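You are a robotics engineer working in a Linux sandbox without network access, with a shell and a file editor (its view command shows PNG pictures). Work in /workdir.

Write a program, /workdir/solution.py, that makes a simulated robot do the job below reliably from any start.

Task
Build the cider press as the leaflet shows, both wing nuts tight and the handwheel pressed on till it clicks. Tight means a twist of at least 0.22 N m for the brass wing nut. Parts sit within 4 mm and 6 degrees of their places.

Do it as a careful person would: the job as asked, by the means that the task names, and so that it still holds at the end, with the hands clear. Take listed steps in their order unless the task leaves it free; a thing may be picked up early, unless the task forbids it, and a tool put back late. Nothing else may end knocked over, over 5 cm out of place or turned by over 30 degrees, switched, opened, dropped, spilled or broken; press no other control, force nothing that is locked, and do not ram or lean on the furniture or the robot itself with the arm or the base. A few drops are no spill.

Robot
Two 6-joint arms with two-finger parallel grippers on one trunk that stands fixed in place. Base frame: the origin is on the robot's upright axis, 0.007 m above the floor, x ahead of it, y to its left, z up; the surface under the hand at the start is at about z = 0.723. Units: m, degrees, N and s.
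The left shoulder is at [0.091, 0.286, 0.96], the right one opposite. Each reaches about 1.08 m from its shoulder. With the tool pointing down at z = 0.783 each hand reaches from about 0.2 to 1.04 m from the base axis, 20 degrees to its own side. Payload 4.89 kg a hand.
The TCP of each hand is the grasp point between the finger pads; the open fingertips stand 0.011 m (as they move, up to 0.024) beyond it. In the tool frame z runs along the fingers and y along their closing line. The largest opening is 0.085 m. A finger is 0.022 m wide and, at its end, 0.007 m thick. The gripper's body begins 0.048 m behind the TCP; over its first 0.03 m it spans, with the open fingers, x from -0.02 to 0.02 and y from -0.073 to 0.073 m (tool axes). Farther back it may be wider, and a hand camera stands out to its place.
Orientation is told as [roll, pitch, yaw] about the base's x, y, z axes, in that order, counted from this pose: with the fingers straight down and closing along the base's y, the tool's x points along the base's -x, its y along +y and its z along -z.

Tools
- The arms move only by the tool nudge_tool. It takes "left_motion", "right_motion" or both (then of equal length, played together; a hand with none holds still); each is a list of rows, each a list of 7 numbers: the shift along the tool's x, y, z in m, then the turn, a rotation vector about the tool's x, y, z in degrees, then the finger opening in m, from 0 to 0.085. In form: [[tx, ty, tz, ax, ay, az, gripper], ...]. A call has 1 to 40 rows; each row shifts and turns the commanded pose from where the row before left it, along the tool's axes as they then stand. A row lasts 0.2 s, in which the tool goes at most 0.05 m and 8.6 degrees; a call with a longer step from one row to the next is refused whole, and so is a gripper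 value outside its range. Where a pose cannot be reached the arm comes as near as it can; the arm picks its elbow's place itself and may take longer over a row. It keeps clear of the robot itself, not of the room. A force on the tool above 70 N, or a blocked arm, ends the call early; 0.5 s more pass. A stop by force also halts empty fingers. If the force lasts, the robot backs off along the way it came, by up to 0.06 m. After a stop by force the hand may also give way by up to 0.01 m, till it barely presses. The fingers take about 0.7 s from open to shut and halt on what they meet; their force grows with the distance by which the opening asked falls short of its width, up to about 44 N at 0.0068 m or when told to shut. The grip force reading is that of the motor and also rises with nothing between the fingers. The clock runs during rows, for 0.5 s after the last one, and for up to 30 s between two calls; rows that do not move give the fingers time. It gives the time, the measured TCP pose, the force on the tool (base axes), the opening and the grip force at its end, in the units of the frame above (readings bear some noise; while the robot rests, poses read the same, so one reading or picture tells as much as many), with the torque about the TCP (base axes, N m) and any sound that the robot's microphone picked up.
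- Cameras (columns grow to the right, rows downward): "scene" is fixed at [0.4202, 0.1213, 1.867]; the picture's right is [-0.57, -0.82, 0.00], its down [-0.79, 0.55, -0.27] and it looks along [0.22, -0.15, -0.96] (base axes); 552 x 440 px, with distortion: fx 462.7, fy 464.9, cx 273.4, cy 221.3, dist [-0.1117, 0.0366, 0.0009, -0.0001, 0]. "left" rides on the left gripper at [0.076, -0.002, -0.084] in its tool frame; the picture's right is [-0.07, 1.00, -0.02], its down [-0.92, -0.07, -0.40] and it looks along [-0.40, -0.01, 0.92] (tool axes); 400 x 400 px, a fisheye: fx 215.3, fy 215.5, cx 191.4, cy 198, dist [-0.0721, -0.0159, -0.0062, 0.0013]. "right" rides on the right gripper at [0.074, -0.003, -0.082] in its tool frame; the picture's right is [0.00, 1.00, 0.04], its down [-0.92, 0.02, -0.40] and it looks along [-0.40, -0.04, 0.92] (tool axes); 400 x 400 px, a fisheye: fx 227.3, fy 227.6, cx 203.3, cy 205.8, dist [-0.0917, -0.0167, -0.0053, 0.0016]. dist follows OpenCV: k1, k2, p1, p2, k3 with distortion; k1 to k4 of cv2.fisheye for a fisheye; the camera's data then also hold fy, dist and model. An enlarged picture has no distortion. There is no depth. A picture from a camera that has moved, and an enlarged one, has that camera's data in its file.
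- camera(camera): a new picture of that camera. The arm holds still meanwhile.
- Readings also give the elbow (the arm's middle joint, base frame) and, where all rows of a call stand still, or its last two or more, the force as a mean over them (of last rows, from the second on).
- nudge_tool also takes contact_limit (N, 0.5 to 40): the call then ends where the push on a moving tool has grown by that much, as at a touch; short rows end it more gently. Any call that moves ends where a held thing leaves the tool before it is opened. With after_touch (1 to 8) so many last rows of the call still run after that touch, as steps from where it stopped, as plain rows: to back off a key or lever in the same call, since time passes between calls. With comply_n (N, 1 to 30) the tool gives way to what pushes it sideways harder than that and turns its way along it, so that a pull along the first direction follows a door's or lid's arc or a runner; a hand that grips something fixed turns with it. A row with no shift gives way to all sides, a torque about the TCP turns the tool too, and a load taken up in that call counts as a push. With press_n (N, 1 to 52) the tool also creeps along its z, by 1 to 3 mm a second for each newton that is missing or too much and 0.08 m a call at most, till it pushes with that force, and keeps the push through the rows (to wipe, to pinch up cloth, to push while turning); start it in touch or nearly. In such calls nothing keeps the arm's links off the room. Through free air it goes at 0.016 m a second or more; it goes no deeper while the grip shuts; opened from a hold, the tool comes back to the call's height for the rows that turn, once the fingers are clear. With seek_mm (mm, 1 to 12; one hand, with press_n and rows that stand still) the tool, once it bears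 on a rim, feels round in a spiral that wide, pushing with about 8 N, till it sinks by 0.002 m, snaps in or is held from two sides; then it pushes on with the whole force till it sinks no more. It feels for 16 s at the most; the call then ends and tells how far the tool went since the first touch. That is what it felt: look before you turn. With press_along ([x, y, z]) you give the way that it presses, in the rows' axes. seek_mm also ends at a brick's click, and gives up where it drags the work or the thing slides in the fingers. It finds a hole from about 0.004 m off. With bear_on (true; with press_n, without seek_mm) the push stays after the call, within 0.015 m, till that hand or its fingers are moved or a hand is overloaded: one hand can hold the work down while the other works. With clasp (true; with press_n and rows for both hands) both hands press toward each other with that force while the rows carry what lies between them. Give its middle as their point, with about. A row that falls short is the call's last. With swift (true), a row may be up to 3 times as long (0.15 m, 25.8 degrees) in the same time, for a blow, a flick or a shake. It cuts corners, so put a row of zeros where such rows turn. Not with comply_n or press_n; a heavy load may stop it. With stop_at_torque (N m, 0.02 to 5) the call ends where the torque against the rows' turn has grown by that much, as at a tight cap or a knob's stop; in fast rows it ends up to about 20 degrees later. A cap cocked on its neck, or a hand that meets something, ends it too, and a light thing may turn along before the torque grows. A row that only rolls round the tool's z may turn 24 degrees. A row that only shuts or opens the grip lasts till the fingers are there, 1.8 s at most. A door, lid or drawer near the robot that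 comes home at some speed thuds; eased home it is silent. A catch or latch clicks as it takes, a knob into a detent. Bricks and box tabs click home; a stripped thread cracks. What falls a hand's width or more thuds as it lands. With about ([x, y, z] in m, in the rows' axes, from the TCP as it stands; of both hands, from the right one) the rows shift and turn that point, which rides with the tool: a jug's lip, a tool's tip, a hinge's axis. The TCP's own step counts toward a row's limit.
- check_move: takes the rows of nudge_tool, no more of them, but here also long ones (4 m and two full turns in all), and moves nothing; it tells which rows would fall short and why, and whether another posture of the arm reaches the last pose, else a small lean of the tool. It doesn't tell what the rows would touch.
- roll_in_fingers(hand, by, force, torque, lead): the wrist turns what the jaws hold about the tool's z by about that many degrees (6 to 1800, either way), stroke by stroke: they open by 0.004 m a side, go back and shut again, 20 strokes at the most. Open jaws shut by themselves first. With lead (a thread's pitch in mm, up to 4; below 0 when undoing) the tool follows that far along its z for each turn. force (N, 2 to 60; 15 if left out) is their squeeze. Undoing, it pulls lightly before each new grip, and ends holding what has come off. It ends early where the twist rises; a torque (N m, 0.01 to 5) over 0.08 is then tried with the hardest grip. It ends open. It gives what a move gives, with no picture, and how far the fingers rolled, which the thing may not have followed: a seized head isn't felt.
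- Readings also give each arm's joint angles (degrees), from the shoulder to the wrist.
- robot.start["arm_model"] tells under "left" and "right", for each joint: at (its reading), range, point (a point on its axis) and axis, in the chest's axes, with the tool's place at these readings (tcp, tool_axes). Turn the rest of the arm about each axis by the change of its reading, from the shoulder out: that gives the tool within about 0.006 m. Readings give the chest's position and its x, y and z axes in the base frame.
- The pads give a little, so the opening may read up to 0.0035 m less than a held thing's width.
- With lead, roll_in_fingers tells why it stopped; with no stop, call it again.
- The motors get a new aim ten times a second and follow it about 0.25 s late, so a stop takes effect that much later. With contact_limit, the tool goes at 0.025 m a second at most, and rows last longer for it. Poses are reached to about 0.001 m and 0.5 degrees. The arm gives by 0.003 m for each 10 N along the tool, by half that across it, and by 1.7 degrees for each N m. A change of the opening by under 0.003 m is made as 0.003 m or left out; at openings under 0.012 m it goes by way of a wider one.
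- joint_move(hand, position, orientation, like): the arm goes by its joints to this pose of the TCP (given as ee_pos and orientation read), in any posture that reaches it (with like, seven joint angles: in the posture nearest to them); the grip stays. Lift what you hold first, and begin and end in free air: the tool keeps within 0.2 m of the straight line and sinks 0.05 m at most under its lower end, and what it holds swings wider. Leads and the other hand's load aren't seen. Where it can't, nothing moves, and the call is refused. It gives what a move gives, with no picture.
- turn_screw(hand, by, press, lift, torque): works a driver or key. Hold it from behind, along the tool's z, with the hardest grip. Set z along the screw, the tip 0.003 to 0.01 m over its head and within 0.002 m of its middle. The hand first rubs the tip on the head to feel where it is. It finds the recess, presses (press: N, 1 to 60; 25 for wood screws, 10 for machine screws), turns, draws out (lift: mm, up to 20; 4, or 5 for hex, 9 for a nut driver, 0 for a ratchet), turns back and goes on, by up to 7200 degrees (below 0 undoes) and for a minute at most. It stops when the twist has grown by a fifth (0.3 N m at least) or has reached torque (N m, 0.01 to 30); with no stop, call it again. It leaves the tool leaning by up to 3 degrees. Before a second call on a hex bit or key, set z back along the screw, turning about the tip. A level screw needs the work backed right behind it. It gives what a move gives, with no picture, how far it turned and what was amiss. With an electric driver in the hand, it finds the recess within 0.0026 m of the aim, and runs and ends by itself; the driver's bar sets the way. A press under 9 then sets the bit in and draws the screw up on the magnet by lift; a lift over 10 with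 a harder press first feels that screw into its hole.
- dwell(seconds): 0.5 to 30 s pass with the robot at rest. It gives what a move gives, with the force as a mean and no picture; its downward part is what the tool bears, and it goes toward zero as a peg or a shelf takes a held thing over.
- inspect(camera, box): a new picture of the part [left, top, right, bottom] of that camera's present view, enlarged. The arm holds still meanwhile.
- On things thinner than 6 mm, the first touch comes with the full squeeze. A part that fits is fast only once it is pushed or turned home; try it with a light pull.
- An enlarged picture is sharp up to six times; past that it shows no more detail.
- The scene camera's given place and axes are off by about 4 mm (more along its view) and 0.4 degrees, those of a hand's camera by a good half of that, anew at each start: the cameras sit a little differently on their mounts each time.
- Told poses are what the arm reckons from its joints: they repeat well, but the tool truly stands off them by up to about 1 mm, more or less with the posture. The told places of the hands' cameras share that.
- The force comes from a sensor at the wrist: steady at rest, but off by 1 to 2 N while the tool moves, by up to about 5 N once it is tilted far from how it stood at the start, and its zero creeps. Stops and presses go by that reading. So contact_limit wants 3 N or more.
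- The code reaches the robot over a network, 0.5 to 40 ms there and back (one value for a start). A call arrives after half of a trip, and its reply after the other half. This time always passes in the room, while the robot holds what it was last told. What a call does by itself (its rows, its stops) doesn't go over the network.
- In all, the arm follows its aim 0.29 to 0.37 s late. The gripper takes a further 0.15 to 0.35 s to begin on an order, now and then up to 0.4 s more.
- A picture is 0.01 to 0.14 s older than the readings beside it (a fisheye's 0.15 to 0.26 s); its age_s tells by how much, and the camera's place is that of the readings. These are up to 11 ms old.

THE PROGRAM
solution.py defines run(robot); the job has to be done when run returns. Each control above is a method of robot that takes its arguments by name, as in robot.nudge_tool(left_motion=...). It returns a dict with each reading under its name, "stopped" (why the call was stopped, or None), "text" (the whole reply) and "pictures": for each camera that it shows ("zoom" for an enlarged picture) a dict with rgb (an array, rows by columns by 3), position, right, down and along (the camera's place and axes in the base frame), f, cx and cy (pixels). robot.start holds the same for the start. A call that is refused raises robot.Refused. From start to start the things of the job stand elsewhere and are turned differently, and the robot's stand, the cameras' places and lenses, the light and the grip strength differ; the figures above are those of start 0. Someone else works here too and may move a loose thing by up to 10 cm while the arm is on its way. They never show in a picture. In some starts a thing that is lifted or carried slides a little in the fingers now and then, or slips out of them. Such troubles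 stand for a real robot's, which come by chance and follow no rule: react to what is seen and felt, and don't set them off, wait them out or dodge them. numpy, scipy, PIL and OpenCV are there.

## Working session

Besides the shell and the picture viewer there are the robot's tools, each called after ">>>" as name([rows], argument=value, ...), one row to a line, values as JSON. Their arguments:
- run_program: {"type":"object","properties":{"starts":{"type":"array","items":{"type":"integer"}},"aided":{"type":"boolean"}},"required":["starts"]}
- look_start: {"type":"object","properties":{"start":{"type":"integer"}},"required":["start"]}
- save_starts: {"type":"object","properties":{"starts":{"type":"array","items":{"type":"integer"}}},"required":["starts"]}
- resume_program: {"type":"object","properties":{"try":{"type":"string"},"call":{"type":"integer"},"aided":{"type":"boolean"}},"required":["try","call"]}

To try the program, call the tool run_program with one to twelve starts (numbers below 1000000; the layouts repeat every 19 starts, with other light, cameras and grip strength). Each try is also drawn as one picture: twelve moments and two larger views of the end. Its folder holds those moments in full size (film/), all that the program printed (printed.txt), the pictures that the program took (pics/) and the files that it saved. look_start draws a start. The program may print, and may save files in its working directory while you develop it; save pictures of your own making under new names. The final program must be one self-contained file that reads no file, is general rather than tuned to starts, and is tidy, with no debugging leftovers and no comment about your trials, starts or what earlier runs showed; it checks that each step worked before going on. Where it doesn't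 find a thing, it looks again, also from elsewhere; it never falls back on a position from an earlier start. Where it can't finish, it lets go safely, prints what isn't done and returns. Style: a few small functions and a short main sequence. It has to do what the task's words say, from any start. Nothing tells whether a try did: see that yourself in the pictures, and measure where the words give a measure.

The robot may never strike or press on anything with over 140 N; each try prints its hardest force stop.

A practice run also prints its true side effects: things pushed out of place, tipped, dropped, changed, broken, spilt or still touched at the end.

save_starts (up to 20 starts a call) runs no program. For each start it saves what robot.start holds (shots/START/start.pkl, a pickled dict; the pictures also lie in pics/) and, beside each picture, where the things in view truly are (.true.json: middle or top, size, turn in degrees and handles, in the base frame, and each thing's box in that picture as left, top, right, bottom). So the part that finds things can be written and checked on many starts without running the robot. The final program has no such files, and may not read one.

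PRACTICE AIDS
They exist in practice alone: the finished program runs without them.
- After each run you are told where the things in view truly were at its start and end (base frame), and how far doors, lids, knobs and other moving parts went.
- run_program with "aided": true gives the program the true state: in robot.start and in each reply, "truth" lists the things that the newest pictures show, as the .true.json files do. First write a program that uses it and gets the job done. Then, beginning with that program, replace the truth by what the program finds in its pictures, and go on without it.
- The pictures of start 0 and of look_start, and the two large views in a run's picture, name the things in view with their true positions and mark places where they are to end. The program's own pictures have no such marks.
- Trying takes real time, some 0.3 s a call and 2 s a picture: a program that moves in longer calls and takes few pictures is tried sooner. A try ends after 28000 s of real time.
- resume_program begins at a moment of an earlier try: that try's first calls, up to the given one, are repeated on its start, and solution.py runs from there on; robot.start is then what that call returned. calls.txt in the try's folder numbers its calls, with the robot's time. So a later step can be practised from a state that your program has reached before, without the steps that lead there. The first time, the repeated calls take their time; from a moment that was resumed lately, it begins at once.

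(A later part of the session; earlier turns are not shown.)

```bash
cd /workdir && cat src/70_job.py src/90_main.py dbg.py dbg2.py tail_only.py dev.py ov.py; ls runs | tail -8
```

```text
# ---------------------------------------------------------------- handling parts

TIGHT = 0.45


def draw_near(bench):
    """Where the far pockets are out of easy reach, hooks the shut fingers into the ring and pulls the base a little."""
    base, arm = bench.base, bench.nearer(bench.base.middle)
    above = np.array([base.pose @ shift(55 * polar(a) + 136 * Z) @ DOWN for a in range(0, 360, 10)])
    pull = min(np.min([a.stretch(above) for a in bench.arms], 0).max() - STRETCH + 15, 38)
    if pull > 12:
        hook = base.pose @ shift((26 + tip_depth(0)) * Z) @ DOWN
        arm.grip(0)
        travel(bench, arm, hook)
        arm.go(hook @ shift((45 * base.scale - 11 + pull) * X), pace=4, rest=2)
        bench.base = base.at(base.pose @ shift(-pull * X))
        arm.go(hook @ shift(pull * X), rest=2)
        arm.go(*arm.ascent(arm.aim, 100))


def take(bench, move):
    """Picks the part up, after a last look that it is still there."""
    arm, grip, part = move.arm, move.grip, move.part.at(move.start)
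    arm.opening = grip.opening
    travel(bench, arm, arm.ascent(part.pose @ grip.pose @ BACK, 0)[0])
    part = part.refined([arm.look(part.cloud, 10)], [2, 2, 0.3, 0.3, 0.3, 2], (4, 3, 2), bench.cover(move.part))
    if part.support < 0.35:
        raise Trouble(f"the {part.name} isn't where it was")
    pose = part.pose @ grip.pose
    arm.move(pose @ shift(-30 * Z), pose, contact_limit=6)
    if norm(arm.at[:3, 3] - pose[:3, 3]) > 3:
        raise Trouble(f"the hand met something on its way to the {part.name}")
    arm.grip(0)
    if not -2.5 < arm.width - grip.width < 2:
        raise Trouble(f"the fingers didn't get the {part.name}")
    arm.held = part.at(inv(grip.pose))
    bench.loose.remove(move.part)


def let_go(arm, opening):
    arm.grip(opening)
    arm.held = None
    arm.move(*[arm.ascent(arm.aim @ shift(-back * Z), 0)[0] for back in (20, 40, 60)])


def set_down(bench, move):
    """Puts the held part down on the board."""
    arm = move.arm
    pose = move.goal @ inv(arm.held.pose)
    travel(bench, bench.other(arm), bench.other(arm).home)
    travel(bench, arm, shift(15 * Z) @ pose)
    arm.move(shift(-4 * Z) @ pose, pace=2, contact_limit=4)
    tips_up = angle(move.goal[:3, 2], Z) < 30
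    bench.loose.append(move.part.at(frame(move.goal[:3, 3], Z, move.goal[:3, 0]) if tips_up else move.goal))
    let_go(arm, move.grip.opening)


def watch(bench, arm):
    """Brings this hand's camera to where it sees the press from the side."""
    arm.opening = OPEN
    travel(bench, arm, arm.viewpoint(apply(bench.base.pose, 100 * Z), 430, 60))


def measure(bench, arm):
    """Finds with both hands' cameras how the held part sits in the fingers; returns how far the hand truly is off."""
    part, play = arm.load(arm.at), [3, 0.3, 3, 1, 3, 1]
    views = [a.look(part.cloud, 25) for a in (arm, bench.other(arm))]
    slid = [part.at(shift(-way * Z) @ part.pose) for way in (0, 5, 10)]
    part = max((p.refined(views, play, (5, 3, 2), bench.cover(), arm.at) for p in slid), key=lambda p: p.support)
    exact = [bench.base] + named(bench.built, "screw beam")
    press = {v: np.vstack([thing.outline(v, bench.cover(thing) + [part]) for thing in exact]) for v in views}
    held = {v: moved(inv(arm.at), part.outline(v, bench.cover())) for v in views}

    def outline_of(x, view):
        both = np.vstack([press[view], moved(shift(x[:3]) @ arm.at @ twist(x[6:]), held[view])])
        return moved(shift(-x[:3] if view is views[0] else -x[3:6]), both)

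    x, shares = fit(views, outline_of, [0.8] * 6 + play, (2.5, 2, 1.2, 0.8))
    if min(part.support, max(shares)) < 0.3:
        raise Trouble(f"the {part.name} isn't over the press as it should be")
    arm.held = part.at(twist(x[6:]) @ inv(arm.at) @ part.pose)
    return shift(x[:3])


def seat(bench, move, finish):
    """Lowers the held part into its seat; where it stands on the rim, lifts it and tries a little beside."""
    arm, hover = move.arm, shift((move.part.entry + 7) * Z)
    if finish is screw_tight:
        move = move._replace(goal=move.goal @ turn((arm.spin(move.goal @ move.grip.pose) + 100) * Z))
    travel(bench, arm, arm.ascent(hover @ move.goal @ inv(arm.held.pose), 8)[-1])
    watch(bench, bench.other(arm))
    for attempt in range(10):
        error = measure(bench, arm)
        pose = shift(0.55 * attempt ** 0.5 * polar(137.5 * attempt)) @ inv(error) @ move.goal @ inv(arm.held.pose)
        arm.go(hover @ pose, pace=8, rest=2)
        arm.go(hover @ pose)
        arm.move(shift(-8 * Z) @ pose, pace=2, contact_limit=5)
        if finish(bench, move, pose[2, 3]):
            return
        arm.go(hover @ pose, pace=8)
    raise Trouble(f"the {move.part.name} doesn't go in")


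def leave(bench, move, depth):
    """Lets go of a part that has sunk to its depth."""
    if move.arm.at[2, 3] > depth + 3:
        return False
    let_go(move.arm, move.grip.opening)
    return True


def screw_tight(bench, move, depth):
    """Turns the wing nut down its stud, half a turn with each grip, till it is tight."""
    arm = move.arm
    axis = lambda: apply(arm.at, 30 * Z) + 0.1 * arm.force
    arm.play([arm.aim] * 3, press_n=5, comply_n=1.5)
    for stroke in range(18):
        before, start = axis(), arm.aim
        giving = {"press_n": 4, "comply_n": 1.5} if stroke < 2 else {"comply_n": 1.5} if stroke < 5 else {}
        stopped = arm.roll(180, 10 if stroke < 8 else 5, stop_at_torque=0.12, **giving)
        if stroke == 0 and arm.at[2, 3] > depth + 2:
            arm.go(shift(10 * Z) @ arm.aim)
            return False
        if stopped and twist_home(arm):
            let_go(arm, 20)
            return True
        centre = (before + axis()) / 2
        again = frame([*centre[:2], arm.at[2, 3] - 0.3 * (stroke >= 2)], -Z, -arm.at[:3, 0])
        arm.grip(52)
        arm.roll(-180, 22)
        arm.go(again)
        arm.grip(0)
    raise Trouble("the wing nut doesn't get tight")


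def twist_home(arm):
    """Turns on in small steps till the twist, read at rest, says tight."""
    while arm.spin(arm.aim) < 165:
        arm.play([arm.aim @ turn(2.5 * Z)] * 3)
        if abs(arm.torque[2]) > TIGHT:
            return True
    return False


def press_home(bench, move, depth):
    """Leaves the handwheel on its pin and presses on its middle with shut fingers till it clicks."""
    if not leave(bench, move, depth + 3):
        return False
    top = apply(move.goal, 24 * move.part.scale * Z)
    arm = call(bench, top)
    pose = arm.posed(top + tip_depth(0) * Z, -Z, 0)
    arm.grip(0)
    travel(bench, arm, shift(15 * Z) @ pose)
    arm.move(shift(-5 * Z) @ pose, pace=2, contact_limit=5)
    for force in (15, 25, 35, 45, 52):
        arm.play([arm.aim] * 6, press_n=force)
        if "snap" in arm.reply.get("heard", ""):
            arm.aim = arm.at
            arm.go(*arm.ascent(arm.at, 40))
            return True
    raise Trouble("the handwheel doesn't click")


def check(bench, arm, part):
    """Makes sure with this hand's camera that the part is in its place, and follows the base if it has crept."""
    view = arm.look(np.vstack([bench.base.cloud, part.cloud]))
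    error = shift(register(view, [bench.base], bench.cover(bench.base) + [part]))
    seen = part.refined([view], [1, 1, 0.3, 1, 1, 1], (3, 2), bench.cover())
    if seen.support < 0.0:
        raise Trouble(f"the {part.name} isn't in its place")
    bench.built.append(part)


def fit_part(bench, step):
    """Brings a part one grip nearer to its seat; tells whether it is there."""
    goal, parts = bench.base.pose @ step.seat, named(bench.loose, step.kind.name)
    if not parts:
        raise Trouble(f"no {step.kind.name} is in sight")
    part = plan(bench, parts, goal)[0].part if len(parts) > 1 else parts[0]
    move, final = plan(bench, [examine(bench, part)], goal)
    travel(bench, bench.other(move.arm), bench.other(move.arm).home)
    take(bench, move)
    try:
        if final:
            seat(bench, move, step.finish)
            watch(bench, bench.other(move.arm))
            check(bench, bench.other(move.arm), step.kind.at(move.goal))
        else:
            set_down(bench, move)
    finally:
        if move.arm.held:
            set_down(bench, way_out(bench, move))
    return final


# ---------------------------------------------------------------- the job

Step = namedtuple("Step", "kind seat finish")


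def leaflet(bench):
    """The leaflet's steps, one for each part; of the staves' pockets, those hardest to reach come first."""
    scale, far_arm = bench.base.scale, bench.other(bench.nearer(bench.base.middle))
    place = lambda point, yaw=0: shift(scale * point) @ turn(yaw * Z)
    pockets = [place(55.25 * polar(a) + TRAY_FLOOR * Z, a + 90) for a in range(15, 360, 30)]
    pockets.sort(key=lambda pocket: -norm((bench.base.pose @ pocket)[:3, 3] - far_arm.shoulder))
    stave, nut = make_stave(scale), make_nut(scale)
    return [Step(make_hoop(scale), place(TRAY_FLOOR * Z), leave),
            Step(make_plate(scale), place(TRAY_FLOOR * Z), leave),
            *[Step(stave, pocket, leave) for pocket in pockets],
            Step(make_top_hoop(scale), place((TRAY_FLOOR + 100 - 13.4) * Z), leave),
            Step(make_beam(scale), place((POST_SHOULDER - 31.2) * Z, 90), leave),
            *[Step(nut, place(y * Y + (POST_TIP - 4.5) * Z, 90), screw_tight) for y in (POST_OUT, -POST_OUT)],
            Step(make_wheel(scale), place((POST_SHOULDER + 45.8) * Z), press_home)]


def free_hands(bench):
    for arm in bench.arms:
        if arm.held or arm.opening < OPEN:
            let_go(arm, min(arm.width + 12, OPEN))


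def build(bench, steps):
    sweep(bench, [step.kind for step in steps])
    troubles = 0
    while steps:
        try:
            if fit_part(bench, steps[0]):
                steps.pop(0)
        except Trouble as trouble:
            troubles += 1
            log("TROUBLE", trouble)
            if troubles > 7 or any(arm.held for arm in bench.arms):
                raise
            free_hands(bench)
            sweep(bench, [step.kind for step in steps])


def run(robot):
    bench = Bench(robot)
    try:
        survey(bench)
        draw_near(bench)
        build(bench, leaflet(bench))
    except Trouble as trouble:
        print("Not done:", trouble)
    for arm in bench.arms:
        if not arm.held:
            travel(bench, arm, arm.home)
import pickle, time
_n=[0]; _zoom=zoom
def zoom(robot,camera,lens,pose,fix,points,margin):
    v=_zoom(robot,camera,lens,pose,fix,points,margin); _n[0]+=1; v.n=_n[0]
    pickle.dump((v.lens,fix),open('v%03d.pkl'%_n[0],'wb')); return v
LOG=open('log.txt','w',buffering=1)
np.set_printoptions(precision=2,suppress=True,linewidth=200)
def log(*a): print(*a,file=LOG)
def show(arm,tag=''):
    l=arm.reply; log(tag,'t',l['t'],arm.at[:3,3],l[arm.name+'_orientation'],'F',arm.force,'T',arm.torque,'w',round(arm.width,1),l[arm.name+'_finger_force'],(l['stopped'] or '')[11:90],{k:v for k,v in l.items() if not k.startswith(('left_','right_','chest','left joints','right joints','stopped')) and k not in ('text','t','stopped','pictures','truth','arm_model') and 'stopped' not in k} or '')
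def truth(rep,name,near=None):
    ts=[t for t in rep.get('truth',[]) if name in t['name']]
    if near is not None: ts=sorted(ts,key=lambda t:norm(np.array(t['centre'])*1000-near))[:1]
    return [(t['centre'],t['yaw'],t['tilt']) for t in ts]
def box_outline(half,eye,spacing=4):
    out=[]
    for k in range(3):
        i,j=(k+1)%3,(k+2)%3
        for a,b in product((-1,1),repeat=2):
            if a*eye[i]>half[i] or b*eye[j]>half[j]:
                c=np.zeros(3); c[i]=a*half[i]; c[j]=b*half[j]; d=np.eye(3)[k]*half[k]
                out.append(line(c-d,c+d,6 if half[k]<8 else 10))
    return np.vstack(out)
def resumed(robot):
    arms=[]
    for n,(ring,scale,fix,mount,lens) in zip(('left','right'),CAL):
        robot.start.setdefault('pictures',{})[n]=dict(lens,rgb=np.zeros((400,400,3)))
        a=Arm(robot,n); a.ring,a.scale,a.fix,a.mount=ring,scale,fix,mount; arms.append(a)
    return arms
import traceback
FITS=[]; _quiet=[0]; _t0=time.time()
def wrap(owner,name,before=None,after=None):
    f=owner[name] if isinstance(owner,dict) else getattr(owner,name)
    def g(*a,**k):
        if before: before(*a,**k)
        r=f(*a,**k)
        if after: after(r,*a,**k)
        return r
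    if isinstance(owner,dict): owner[name]=g
    else: setattr(owner,name,g)
G=globals(); nm=lambda p:getattr(p,'name','base')
def caller(): return next(f.name for f in traceback.extract_stack()[::-1] if f.name not in ('g','caller','<lambda>','<listcomp>','move','play','go','roll','grip') and not f.name.startswith('_'))
def _ref(r,self,views,spread,reaches,others=(),pivot=None):
    c=caller()
    if c in ('sightings','in_depth','measure'): return
    pv=shift(self.middle) if pivot is None else pivot
    log('  fit',c,nm(self)[:5],[v.n for v in views],'sup %.2f'%r.support,untwist(inv(pv)@r.pose@inv(self.pose)@pv).round(1))
    for v in views: pickle.dump((v.project(r.outline(v,others)[:,:3]),v.project(self.outline(v,others)[:,:3])),open('o%03d.pkl'%v.n,'ab'))
wrap(Shape,'refined',after=_ref)
def _reg(e,view,fixed,others):
    o=np.vstack([t.outline(view,[o for o in fixed+others if o is not t]) for t in fixed]); log('  reg',view.n,e.round(1),'%.2f'%support(view,o))
    pickle.dump((view.project(o[:,:3]),np.zeros((0,2))),open('o%03d.pkl'%view.n,'ab'))
wrap(G,'register',after=_reg)
_h=[None]
wrap(G,'measure',before=lambda b,a:_h.__setitem__(0,a.held and a.held.pose),after=lambda e,b,a:log('  meas',_n[0]-1,'err',e[:3,3].round(1),'held',untwist(a.held.pose@inv(_h[0])).round(1),np.round(_s[0],2)))
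_s=[0]
def _fit(r,views,outline_of,spread,*a):
    if len(spread)==12:
        _s[0]=r[1]
        for v in views: pickle.dump((v.project(outline_of(r[0],v)[:,:3]),0),open('o%03d.pkl'%v.n,'wb'))
wrap(G,'fit',after=_fit)
_calls=[0]
def _pl(r,arm,poses,**o):
    c=caller(); l=arm.reply; odd=[k[:40] for k in l if 'reach' in k or 'clear' in k or 'short' in k]
    why='' if not r else 'touch' if 'as much as was asked' in r else r[r.find(')')+2:][:50]
    if (o and c!='take') or r or odd or l.get('heard') or (c=='take' and arm.opening==0) or c=='twist_home': log('  mv',c,arm.name[0],'#%d'%_calls[0],arm.at[:3,3].round(1),'dz %.1f'%(arm.at-poses[-1])[2,3],'F',arm.force,'Tz',arm.torque[2],'w %.1f'%arm.width,why,l.get('heard',''),*odd)
wrap(Arm,'play',after=_pl)
def _state(bench,tag):
    pickle.dump(dict(scale=bench.base.scale,table=bench.table.pose,base=bench.base.pose,built=[(p.name,p.pose) for p in bench.built],loose=[(p.name,p.pose) for p in bench.loose],arms=[(a.fix,a.mount,dict(a.lens,rgb=None)) for a in bench.arms],n=_n[0]),open('s%03d.pkl'%_calls[0],'wb'))
def _plan(r,bench,parts,goal):
    m,final=r; a,c=m.start@m.grip.pose,m.goal@m.grip.pose
    if len(parts)==1: log(' plan',m.arm.name,'c%.0f w%d/%d tilt %.0f/%.0f spin %.0f/%.0f'%(m.cost,m.grip.width,m.grip.opening,angle(a[:3,2],-Z),angle(c[:3,2],-Z),m.arm.spin(a),m.arm.spin(c)),'from',untwist(inv(bench.table.pose)@m.start).round(),'FINAL' if final else untwist(inv(bench.table.pose)@m.goal).round())
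wrap(G,'plan',after=_plan)
wrap(G,'fit_part',before=lambda b,s:(log('STEP',len(b.built),s.kind.name,'call',_calls[0],'real %.0f'%(time.time()-_t0)),_state(b,'')))
wrap(G,'sweep',before=lambda b,k:_state(b,''),after=lambda r,b,k:log('SWEEP',_n[0]-19,len(b.loose),'of',len(k),' '.join('%s%d%s'%(p.name[:2],100*p.support,np.rint(np.r_[apply(inv(b.table.pose),p.middle),angle(p.pose[:3,2],Z)]).astype(int).tolist()) for p in b.loose)))
class Counted:
    def __init__(s,r): s._r=r
    def __getattr__(s,n):
        f=getattr(s._r,n)
        if n in ('start','Refused'): return f
        def g(*a,**k): _calls[0]+=1; return f(*a,**k)
        return g
_run=run
def run(robot):
    try: _run(Counted(robot))
    except Exception: log(traceback.format_exc()); raise
    finally: log('END real %.0f'%(time.time()-_t0))
_leaflet=leaflet
def leaflet(bench):
    s=_leaflet(bench); return s[14:14]+s[15:]+s[:15]
_fp=fit_part
def fit_part(bench,step):
    if len(bench.built)>=4: raise SystemExit
    return _fp(bench,step)
_run2=run
def run(robot):
    try: _run2(robot)
    except SystemExit: print('tail done')
import glob, pickle, sys
for _f in sorted(glob.glob('/workdir/src/[0-8]*.py')): exec(compile(open(_f).read(),_f,'exec'))
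np.set_printoptions(precision=2,suppress=True,linewidth=170)
def L(f): return pickle.load(open(f if f.endswith('.pkl') else f+'.pkl','rb'))
def draw(v,outlines,k=2,gamma=1,cols=((255,0,255),(255,255,0),(0,255,0),(0,0,255))):
    im=cv2.resize((255*(np.asarray(v.lens['rgb'])/255)**gamma).astype(np.uint8)[:,:,::-1],None,fx=k,fy=k,interpolation=cv2.INTER_CUBIC)
    if isinstance(outlines,np.ndarray): outlines=[outlines]
    for i,E in enumerate(outlines):
        for u,w in np.clip(v.project(E[:,:3]),-5000,5000): cv2.circle(im,(int(((u+.5)*k-.5)*16),int(((w+.5)*k-.5)*16)),16,cols[i%len(cols)],-1,cv2.LINE_AA,4)
    return im
from mont import mont
def V(run,n):
    d=glob.glob(f'/workdir/runs/{run}*')[0] if not run[-1].isdigit() or '_' not in run else f'/workdir/runs/{run}'
    return View(*L(d+'/v%03d'%n))
def sheet(run,ns,cols=5,size=380):
    ims=[]
    for n in ns:
        im=np.asarray(V(run,n).lens['rgb'])[:,:,::-1].copy(); cv2.putText(im,str(n),(4,16),0,.6,(255,255,0),2); ims.append(im)
    mont(ims,'/workdir/v/m.png',cols,size)
def vray(v,u,w): return unit(v.pose[:3,:3]@[(u-v.lens['cx'])/v.lens['f'],(w-v.lens['cy'])/v.lens['f'],1])
def tri(obs):
    A=np.zeros((3,3));b=np.zeros(3)
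    for v,u,w in obs:
        d=vray(v,u,w); M=np.eye(3)-np.outer(d,d); A+=M; b+=M@v.eye
    return np.linalg.solve(A,b)
def onz(v,u,w,z): d=vray(v,u,w); return v.eye+d*(z-v.eye[2])/d[2]
def ortho(v,o,ex,ey,half,n=600,grid=5,c=(0,0),gamma=.7):
    a=(np.arange(n)+.5)/n*2*half-half; U,W=np.meshgrid(a+c[0],-a+c[1])
    im=cv2.remap((255*(np.asarray(v.lens['rgb'])/255)**gamma).astype(np.uint8)[:,:,::-1].copy(),v.project(o+U[...,None]*ex+W[...,None]*ey).astype(np.float32),None,cv2.INTER_CUBIC)
    if not grid: return im
    ov=im.copy(); ks=range(-60,61); q=lambda k:(int(round((k*grid-c[0]+half)/2/half*n-.5)),int(round((c[1]-k*grid+half)/2/half*n-.5)))
    for k in ks: cv2.line(ov,(q(k)[0],0),(q(k)[0],n),(255,255,0),1); cv2.line(ov,(0,q(k)[1]),(n,q(k)[1]),(255,255,0),1)
    im=cv2.addWeighted(im,.75,ov,.25,0)
    for k in ks: cv2.putText(im,'%g'%(k*grid),(q(k)[0]-8,10),0,.35,(255,255,255),1); cv2.putText(im,'%g'%(k*grid),(0,q(k)[1]+3),0,.35,(255,255,255),1)
    return im
# ov.py RUN COLS SIZE n... : saved zooms with fitted (magenta) and prior (cyan) outlines
from dev import *
a=sys.argv[1:]; d=glob.glob('/workdir/runs/'+a[0])[0]; ims=[]
for n in a[3:]:
    n=int(n); im=cv2.resize(np.asarray(L(d+'/v%03d'%n)[0]['rgb'])[:,:,::-1],None,fx=1.5,fy=1.5,interpolation=cv2.INTER_CUBIC)
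    try:
        f=open(d+'/o%03d.pkl'%n,'rb')
        while 1:
            r,p=pickle.load(f)
            for u,w in np.clip(r,-5000,5000): cv2.circle(im,(int((1.5*u+.25)*16),int((1.5*w+.25)*16)),22,(255,0,255),-1,cv2.LINE_AA,4)
    except (EOFError,FileNotFoundError): pass
    cv2.putText(im,str(n),(4,24),0,.9,(255,255,0),2); ims.append(im)
mont(ims,'/workdir/v/m.png',int(a[1]),int(a[2]))
017_start6
017_start9
018_start0
018_start9
019_start0
019_start10
019_start26
019_start4
```

```bash
cd /workdir && sed -i "s/'<lambda>','<listcomp>',/'<lambda>','<listcomp>','<genexpr>',/" dbg2.py && grep -v genexpr runs/019_start10/log.txt | cut -c1-190 | head -120
```

```text
  fit relocate base [18, 21, 22, 23, 24, 25, 26] sup 0.77 [ 0.5  0.4  0.   0.   0.  -0.1]
  fit relocate base [18, 21, 22, 23, 24, 25, 26] sup 0.77 [-0.5 -0.6  0.   0.   0.  -0.1]
SWEEP 13 19 of 19 oa80[-84, -303, 48, 1] oa77[-9, -193, 48, 1] wi78[-54, 442, -2, 90] dr74[104, 239, 14, 2] oa78[-66, -250, 49, 0] oa74[-9, 250, 49, 1] oa74[-9, -326, 49, 1] oa71[-65, 306, 4
STEP 0 screw beam call 66 real 116
  fit examine screw [33, 34] sup 0.59 [ 0.1 -0.1  1.2 -0.1  0.2 -0. ]
 plan right c10 w26/38 tilt 10/10 spin -51/-70 from [143.  24.   0.   0.  -0.  70.] FINAL
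  fit take screw [35] sup 0.73 [-0.1  0.1 -0.2 -0.2  0.2 -0.1]
  mv take r #74 [913.2 -53.1 804.4] dz 0.3 F [-1.2 -1.   0.7] Tz 0.03 w 26.5  
  meas 36 err [-0.1  0.5 -0. ] held [ 0.2 -0.4  0.8  0.6  0.1 -0.2] [0.62 0.71]
  mv seat r #81 [769.9 -63.2 930.2] dz 8.9 F [-1.   0.3 -2.2] Tz 0.01 w 26.5 touch 
  reg 38 [ 1.4  1.  -0.3] 0.78
  fit check screw [38] sup 0.64 [ 0.5  0.   0.3 -0.2 -0.2 -0.2]
STEP 1 wing nut call 84 real 163
  fit examine wing  [39, 40] sup 0.80 [ -0.3   2.7  -0.1 -19.3  -1.6   1.2]
 plan right c30 w40/52 tilt 30/41 spin 5/7 from [   8. -179.    8.  -86.   52.  -78.] [-73. 134.   3. -17.  13. -74.]
  fit take wing  [41] sup 0.89 [-0.   0.1  0.   0.  -0.  -0.9]
  mv take r #93 [ 779.1 -237.3  779.8] dz 1.7 F [-0.8  1.1  2.3] Tz 0.06 w 16.4  
TROUBLE the fingers didn't get the wing nut
  fit relocate base [47, 50, 51, 52, 53, 54, 55] sup 0.70 [-0.1 -0.   0.   0.   0.  -0. ]
  fit relocate base [47, 50, 51, 52, 53, 54, 55] sup 0.70 [ 0.4  0.5  0.   0.   0.  -0. ]
SWEEP 42 18 of 18 dr76[103, 239, 14, 1] oa78[-66, 193, 51, 0] wi75[-54, 442, -3, 90] ha70[137, -230, 11, 4] oa73[-66, -250, 49, 0] oa73[-10, 250, 47, 1] oa72[-9, -326, 49, 1] oa72[-66, -193,
STEP 1 wing nut call 137 real 267
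  fit examine wing  [62, 63] sup 0.48 [ 0.3  0.2 -1.   1.7 -2.1  0.9]
 plan left c46 w10/22 tilt 11/61 spin 75/-4 from [-62. 425.  -3. -81. -49.  47.] [-59. 378.   3.  -4. -29. 163.]
  fit take wing  [64] sup 0.52 [-0.3 -0.2  0.  -0.   0.   0.4]
  mv take l #146 [740.  397.4 766.7] dz 0.1 F [0.  0.2 0.7] Tz 0.02 w 9.9  
  mv set_down l #148 [734.2 337.  794.4] dz 14.8 F [0.1 0.3 2.2] Tz 0.06 w 9.9 touch 
STEP 1 wing nut call 150 real 362
  fit examine wing  [65, 66] sup 0.25 [ 0.8 -0.3 -0.7  3.  -3.2 -4.6]
TROUBLE the wing nut isn't where it was
  fit relocate base [72, 75, 76, 77, 78, 79, 80] sup 0.70 [ 0.2  0.1  0.   0.   0.  -0. ]
  fit relocate base [72, 75, 76, 77, 78, 79, 80] sup 0.70 [ 0.7  0.6  0.   0.   0.  -0. ]
SWEEP 67 17 of 18 oa78[-29, 308, 48, 0] oa76[-66, -250, 50, 0] dr71[104, 239, 13, 1] oa78[-66, 193, 50, 0] oa74[-9, 249, 48, 0] oa74[-65, 306, 48, 0] oa74[-84, -303, 49, 1] ha69[138, -230, 1
STEP 1 wing nut call 195 real 500
  fit examine wing  [87, 88] sup 0.93 [-0.1 -0.4  0.8  0.7  1.1  0.2]
 plan left c10 w4/16 tilt 0/0 spin 40/78 from [-65. 382.   1.   0.   0. -31.] FINAL
  fit take wing  [89] sup 0.87 [-0.4  0.2  0.   0.   0.   0.3]
  mv take l #204 [743.  325.6 787.4] dz -0.0 F [0.3 0.1 0.6] Tz 0.0 w 3.6  
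  meas 90 err [ 0.6 -0.2 -0.2] held [-1.7 -0.2  1.5  1.  -0.1 -0.6] [0.81 0.83]
  mv seat l #211 [780.7  46.1 965.6] dz 8.5 F [0.3 0.1 0.9] Tz 0.01 w 3.6 touch 
  mv screw_tight l #212 [780.7  46.1 965.6] dz -0.0 F [-0.1  0.2  4.2] Tz 0.02 w 3.6  
  mv screw_tight l #213 [780.5  46.8 964.8] dz -0.8 F [2.7 1.  2.6] Tz 0.06 w 3.6  
  mv screw_tight l #218 [780.2  46.2 964.6] dz -0.4 F [-1.2 -0.7  4.8] Tz 0.04 w 3.6  
  mv screw_tight l #223 [780.3  47.  963.6] dz -0.7 F [2.6 0.6 0.2] Tz 0.05 w 3.6  
  mv screw_tight l #228 [780.2  46.7 962.9] dz -0.5 F [-0.3  0.   0.3] Tz 0.07 w 3.6  
  mv screw_tight l #233 [780.2  46.8 961.7] dz -0.8 F [ 0.6 -0.2  0.1] Tz 0.05 w 3.6  
  mv screw_tight l #238 [780.3  46.6 961.1] dz -0.4 F [-0.2 -0.1 -0.6] Tz 0.03 w 3.6  
  mv screw_tight l #243 [780.4  46.6 960.2] dz -0.6 F [-0.8  0.2  0. ] Tz 0.04 w 3.6  
  mv screw_tight l #248 [780.4  47.1 959.5] dz -0.5 F [1.  0.2 0.6] Tz 0.07 w 3.6  
  mv screw_tight l #253 [780.4  46.5 959.1] dz -0.2 F [ 0.3 -0.2  0.1] Tz 0.03 w 3.6  
  mv screw_tight l #258 [780.3  47.  958.3] dz -0.6 F [ 0.2 -0.5  0.7] Tz 0.07 w 3.6  
  mv screw_tight l #263 [780.7  47.2 957.7] dz -0.5 F [0.7 3.2 0.7] Tz 0.04 w 3.6  
  mv screw_tight l #268 [780.4  46.7 957.9] dz 0.0 F [ 0.5 -0.3  0.3] Tz 0.04 w 3.6  
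  mv screw_tight l #273 [780.5  46.7 957.4] dz -0.2 F [ 0.2 -0.4  1.1] Tz -0.15 w 3.6  the torque grew by the amount asked; the commande 
  mv twist_home l #274 [780.5  46.7 957.4] dz 0.0 F [-0.3 -0.8  0.9] Tz 0.15 w 3.9  
  mv twist_home l #275 [780.5  46.7 957.4] dz 0.0 F [ 0.1 -0.7  0.8] Tz 0.19 w 3.9  
  mv twist_home l #276 [780.5  46.7 957.4] dz 0.0 F [ 0.5 -0.6  0.4] Tz 0.23 w 3.9  
  mv twist_home l #277 [780.5  46.7 957.4] dz 0.0 F [1.1 0.2 0.2] Tz 0.3 w 3.9  
  mv twist_home l #278 [780.5  46.7 957.4] dz 0.0 F [ 1.2 -0.5  0.5] Tz 0.32 w 3.9  
  mv twist_home l #279 [780.5  46.7 957.4] dz 0.0 F [ 0.6 -0.3 -0.1] Tz 0.36 w 3.9  
  mv twist_home l #280 [780.5  46.7 957.4] dz 0.0 F [-0.4 -0.3  0.8] Tz 0.39 w 3.9  
  mv twist_home l #281 [780.5  46.7 957.4] dz 0.0 F [ 0.7 -0.8  0.3] Tz 0.48 w 3.9  
  reg 92 [ 0.2 -0.3 -0.6] 0.79
  fit check wing  [92] sup 0.21 [ 0.1  0.2  0.1 -0.   0.   0. ]
STEP 2 wing nut call 284 real 848
TROUBLE no wing nut is in sight
  fit relocate base [98, 101, 102, 103, 104, 105, 106] sup 0.70 [ 0.1  0.4  0.   0.   0.  -0.1]
  fit relocate base [98, 101, 102, 103, 104, 105, 106] sup 0.69 [ 0.6 -0.6  0.   0.   0.  -0. ]
SWEEP 93 17 of 17 dr78[103, 239, 15, 1] oa79[-66, 193, 50, 0] oa75[-9, 249, 48, 0] oa75[-9, -325, 49, 1] oa72[-9, -193, 49, 1] oa74[-84, -303, 48, 1] oa75[-29, 308, 49, 0] oa71[-82, 271, 49,
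STEP 2 wing nut call 328 real 984
  fit examine wing  [113, 114] sup 0.90 [ 0.1 -0.4  0.5 -1.6  0.6  0.2]
 plan right c32 w40/52 tilt 34/70 spin 7/18 from [  14. -186.   14.  -91.   96.  -51.] [ -73. -134.    3.  -14.   18. -104.]
  fit take wing  [115] sup 0.95 [-0.1 -0.1  0.   0.   0.  -0.3]
  mv take r #336 [ 785.4 -250.5  776.2] dz 0.7 F [-0.6 -0.4  2.6] Tz 0.04 w 39.5  
  mv set_down r #338 [ 669.5 -181.7  772.1] dz 5.3 F [ 2.2 -2.   2.9] Tz 0.18 w 39.5 touch 
STEP 2 wing nut call 340 real 1036
  fit examine wing  [116, 117] sup 0.89 [ 0.   1.4 -2.3  0.3  0.  -2.5]
 plan right c9 w4/16 tilt 0/0 spin -58/-75 from [ -74. -133.    1.    0.    0. -107.] FINAL
  fit take wing  [118] sup 0.89 [-0.3 -0.2 -0.  -0.   0.  -0.2]
  mv take r #348 [ 683.9 -185.9  787.7] dz 0.1 F [-0.8 -0.5  0.1] Tz 0.01 w 3.6  
  meas 119 err [0.4 0.4 0.4] held [ 3.9 -0.1  2.5  0.3 -0.1 -0.5] [0.78 0.71]
  mv seat r #355 [ 758.  -164.5  969.7] dz 12.2 F [-0.3 -0.3  0.5] Tz 0.02 w 3.6 touch 
  mv screw_tight r #356 [ 758.  -164.4  969.7] dz 0.0 F [-1.3 -0.6  5.7] Tz 0.01 w 3.6  
  mv screw_tight r #357 [ 759.3 -163.8  969.5] dz -0.2 F [-1.3 -0.3  3.9] Tz 0.02 w 3.6  
  meas 121 err [0.6 0.3 0.4] held [ 0.5 -0.2  0.3  1.   1.   0.5] [0.74 0.69]
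  mv seat r #364 [ 756.5 -163.3  969.8] dz 12.0 F [-0.3  0.4  1.2] Tz 0.01 w 3.6 touch 
  mv screw_tight r #365 [ 756.6 -163.5  969.8] dz -0.0 F [-0.6 -0.4  4.1] Tz 0.0 w 3.6  
  mv screw_tight r #366 [ 758.7 -162.5  970. ] dz 0.2 F [0.9 0.5 3.6] Tz 0.02 w 3.6  
  meas 123 err [0.3 0.5 0.2] held [ 1.4 -0.1 -0.5  0.4 -0.2  0.6] [0.69 0.67]
  mv seat r #373 [ 757.1 -163.6  970. ] dz 12.4 F [-0.6 -0.1  0.8] Tz 0.01 w 3.6 touch 
  mv screw_tight r #374 [ 757.2 -163.6  969.9] dz -0.1 F [-0.8 -0.1  4.2] Tz 0.01 w 3.6  
  mv screw_tight r #375 [ 758.7 -162.9  969.9] dz -0.1 F [-0.5  0.3  3.9] Tz 0.0 w 3.6  
  meas 125 err [0.6 0.6 0.2] held [-0.4 -0.   0.4  0.3  0.2  0.5] [0.78 0.67]
  mv seat r #382 [ 758.6 -161.9  969.5] dz 11.6 F [-0.5  0.   1. ] Tz 0.01 w 3.6 touch 
  mv screw_tight r #383 [ 758.5 -161.8  969.5] dz -0.0 F [-1.5 -0.4  6.1] Tz 0.01 w 3.6  
  mv screw_tight r #384 [ 760.7 -160.9  969.7] dz 0.2 F [1.4 0.1 4.6] Tz 0.02 w 3.6  
  meas 127 err [0.5 0.5 0.6] held [-0.2  0.   0.1 -0.3  0.1 -0. ] [0.74 0.69]
  mv seat r #391 [ 755.7 -163.8  969.7] dz 12.1 F [-0.5 -0.3  0.6] Tz 0.0 w 3.6 touch 
  mv screw_tight r #392 [ 755.6 -163.7  969.7] dz -0.0 F [-1.5 -0.4  5.8] Tz 0.0 w 3.6  
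  mv screw_tight r #393 [ 757.3 -161.9  969.8] dz 0.1 F [1.1 0.7 3.4] Tz 0.01 w 3.6  
  meas 129 err [0.7 0.4 0.1] held [ 0.2  0.1 -0.6 -0.5  0.1 -0.1] [0.73 0.69]
  mv seat r #400 [ 758.1 -163.9  969.6] dz 12.2 F [-0.6 -0.4  1. ] Tz 0.01 w 3.6 touch 
  mv screw_tight r #401 [ 757.7 -164.1  969.6] dz -0.0 F [0.9 0.6 4.1] Tz 0.02 w 3.6  
  mv screw_tight r #402 [ 759.5 -162.8  969.7] dz 0.1 F [ 1.6 -0.9  3.9] Tz 0.01 w 3.6  
  meas 131 err [0.6 0.5 0.2] held [ 0.1 -0.1  0.4 -0.  -0.  -0.1] [0.74 0.7 ]
  mv seat r #409 [ 756.6 -161.5  969.9] dz 12.1 F [-0.4  0.   0.6] Tz 0.02 w 3.6 touch 
  mv screw_tight r #410 [ 756.5 -161.4  969.8] dz -0.1 F [1.1 0.9 5.1] Tz 0.03 w 3.6  
  mv screw_tight r #411 [ 758.3 -160.4  969.9] dz 0.0 F [0.8 0.9 3.5] Tz 0.02 w 3.6  
  meas 133 err [0.7 0.4 0.6] held [-0.9 -0.1  0.2  0.2 -0.  -0.1] [0.73 0.69]
  mv seat r #418 [ 756.1 -165.2  969.6] dz 12.1 F [-0.6  0.1  0.5] Tz 0.02 w 3.6 touch 
  mv screw_tight r #419 [ 755.9 -165.3  969.6] dz -0.0 F [0.3 1.1 5.1] Tz 0.02 w 3.6  
  mv screw_tight r #420 [ 757.7 -163.5  969.7] dz 0.1 F [-0.2 -0.1  3.5] Tz 0.0 w 3.6  
  meas 135 err [0.5 0.6 0.2] held [ 0.9 -0.  -0.4 -0.  -0.1  0.1] [0.7  0.67]
  mv seat r #427 [ 758.4 -162.8  969.6] dz 12.1 F [-0.4  0.   1.1] Tz 0.01 w 3.6 touch 
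  mv screw_tight r #428 [ 758.4 -162.7  969.6] dz 0.0 F [-0.7  0.   4.5] Tz 0.02 w 3.6  
  mv screw_tight r #429 [ 759.9 -162.5  969.6] dz 0.0 F [-0.7 -0.5  3.9] Tz 0.02 w 3.6  
  meas 137 err [0.6 0.5 0.2] held [ 0.5 -0.   0.2  0.2 -0.1  0.2] [0.74 0.66]
  mv seat r #436 [ 754.6 -161.7  969.7] dz 11.9 F [-0.3 -0.1  0.8] Tz 0.01 w 3.6 touch 
  mv screw_tight r #437 [ 754.7 -161.6  969.7] dz -0.0 F [-0.7 -0.2  4.3] Tz 0.01 w 3.6  
  mv screw_tight r #438 [ 756.3 -160.5  969.8] dz 0.1 F [1.3 0.9 3.6] Tz 0.02 w 3.6  
```

```bash
cd /workdir && grep -v genexpr runs/019_start10/log.txt | cut -c1-170 | sed -n '121,230p' | grep -v "relocate\|screw_tight\|twist_home"; python3 ov.py 019_start10 3 500 41 118 119 120 121 122
```

```text
  mv set_down r #443 [ 825.9 -214.7  787.4] dz 2.0 F [-0.4 -0.5  0.9] Tz 0.01 w 3.6 touch 
TROUBLE the wing nut doesn't go in
SWEEP 139 17 of 17 dr79[104, 239, 14, 1] oa81[-66, 192, 49, 0] oa79[-29, 308, 48, 0] oa77[-84, -303, 49, 1] oa76[-9, 249, 48, 0] bl73[93, 437, 12, 7] oa72[-66, -250, 49, 
STEP 2 wing nut call 489 real 1446
  fit examine wing  [159, 160] sup 0.90 [ 0.2 -0.  -0.3 -0.3 -0.  -0.5]
 plan right c8 w4/16 tilt 0/0 spin -4/-75 from [  71. -146.    0.   -0.    1. -165.] FINAL
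  fit take wing  [161] sup 0.89 [-0.  -0.   0.   0.  -0.   1.3]
  mv take r #497 [ 826.4 -214.2  787.1] dz 0.1 F [0.1 0.3 0. ] Tz 0.03 w 3.6  
  meas 162 err [0.7 0.4 0.5] held [-0.4  0.1  1.1 -0.5  0.6 -0.8] [0.82 0.79]
  mv seat r #504 [ 758.3 -168.8  965.1] dz 9.1 F [-0.4 -0.1  0.4] Tz 0.02 w 3.6 touch 
  reg 164 [ 1.6  1.2 -0.1] 0.80
  fit check wing  [164] sup 0.32 [ 0.1 -0.1  0.1  0.1 -0.  -0.1]
STEP 3 handwheel call 578 real 1780
  fit examine handw [165, 166] sup 0.66 [ 0.2 -0.4  0.4 -0.5 -0.9 -0.9]
 plan right c8 w54/66 tilt 4/0 spin -1/-7 from [ 137. -231.   -1.   -2.    3.    6.] FINAL
  fit take handw [167] sup 0.68 [-0.   0.  -0.1  0.  -0.   0. ]
  mv take r #587 [ 885.2 -303.2  779.4] dz 0.3 F [-0.2 -0.1 -0.2] Tz 0.02 w 54.9  
  meas 168 err [-0.1  0.3  0.2] held [ 0.2 -0.2  0.8  0.2 -2.2 -0. ] [0.74 0.72]
  mv seat r #594 [770.6 -61.  989.6] dz 16.2 F [ 0.2 -1.5 -1.1] Tz 0.01 w 54.9 touch 
  meas 170 err [-0.   0.2  0.2] held [-0.1 -0.  -0.   0.1 -0.3 -0. ] [0.75 0.75]
  mv seat r #600 [770.8 -60.9 989.4] dz 16.0 F [ 1.4 -2.3 -1.8] Tz 0.01 w 54.9 touch 
  meas 172 err [0.1 0.4 0.4] held [ 0.1 -0.   0.1  0.   0.3 -0. ] [0.77 0.72]
  mv seat r #606 [770.7 -61.1 984.3] dz 10.9 F [0.1 0.1 0.5] Tz 0.03 w 54.9 touch 
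  mv press_home r #612 [ 770.9  -60.1 1003.8] dz 9.6 F [-0.4 -0.2  1. ] Tz 0.02 w 0.0 touch 
  mv press_home r #613 [ 770.9  -60.  1003.6] dz -0.2 F [-0.3 -0.2 15. ] Tz 0.02 w 0.0  
  mv press_home r #614 [ 771.2  -59.8 1003.5] dz -0.2 F [-1.2 -0.8 25.4] Tz 0.02 w 0.0  
  mv press_home r #615 [ 771.   -60.  1002.4] dz -1.3 F [-2.5 -1.2 34.6] Tz 0.02 w 0.0  snap
TROUBLE the right hand didn't arrive (out of reach)
SWEEP 174 15 of 16 dr76[104, 239, 14, 1] oa78[-9, 249, 48, 0] oa73[-9, -193, 49, 1] oa76[-82, 271, 48, 1] oa75[-84, -303, 49, 1] oa78[-66, 193, 49, 0] oa73[-66, -250, 50,
STEP 3 handwheel call 660 real 1932
TROUBLE no handwheel is in sight
SWEEP 194 15 of 16 dr74[104, 239, 14, 1] oa77[-9, 249, 48, 0] oa77[-30, 308, 49, 0] oa79[-66, 193, 50, 0] oa76[-66, -250, 50, 0] oa74[-9, -325, 49, 1] oa73[-83, 272, 49, 
STEP 3 handwheel call 702 real 2015
TROUBLE no handwheel is in sight
SWEEP 214 15 of 16 dr74[103, 239, 14, 1] oa73[-9, -193, 49, 1] oa72[-9, 249, 48, 0] oa72[-66, -250, 50, 0] oa73[-29, 309, 48, 0] bl71[93, 437, 12, 7] oa70[-9, -325, 49, 1
STEP 3 handwheel call 744 real 2100
TROUBLE no handwheel is in sight
END real 2113
```

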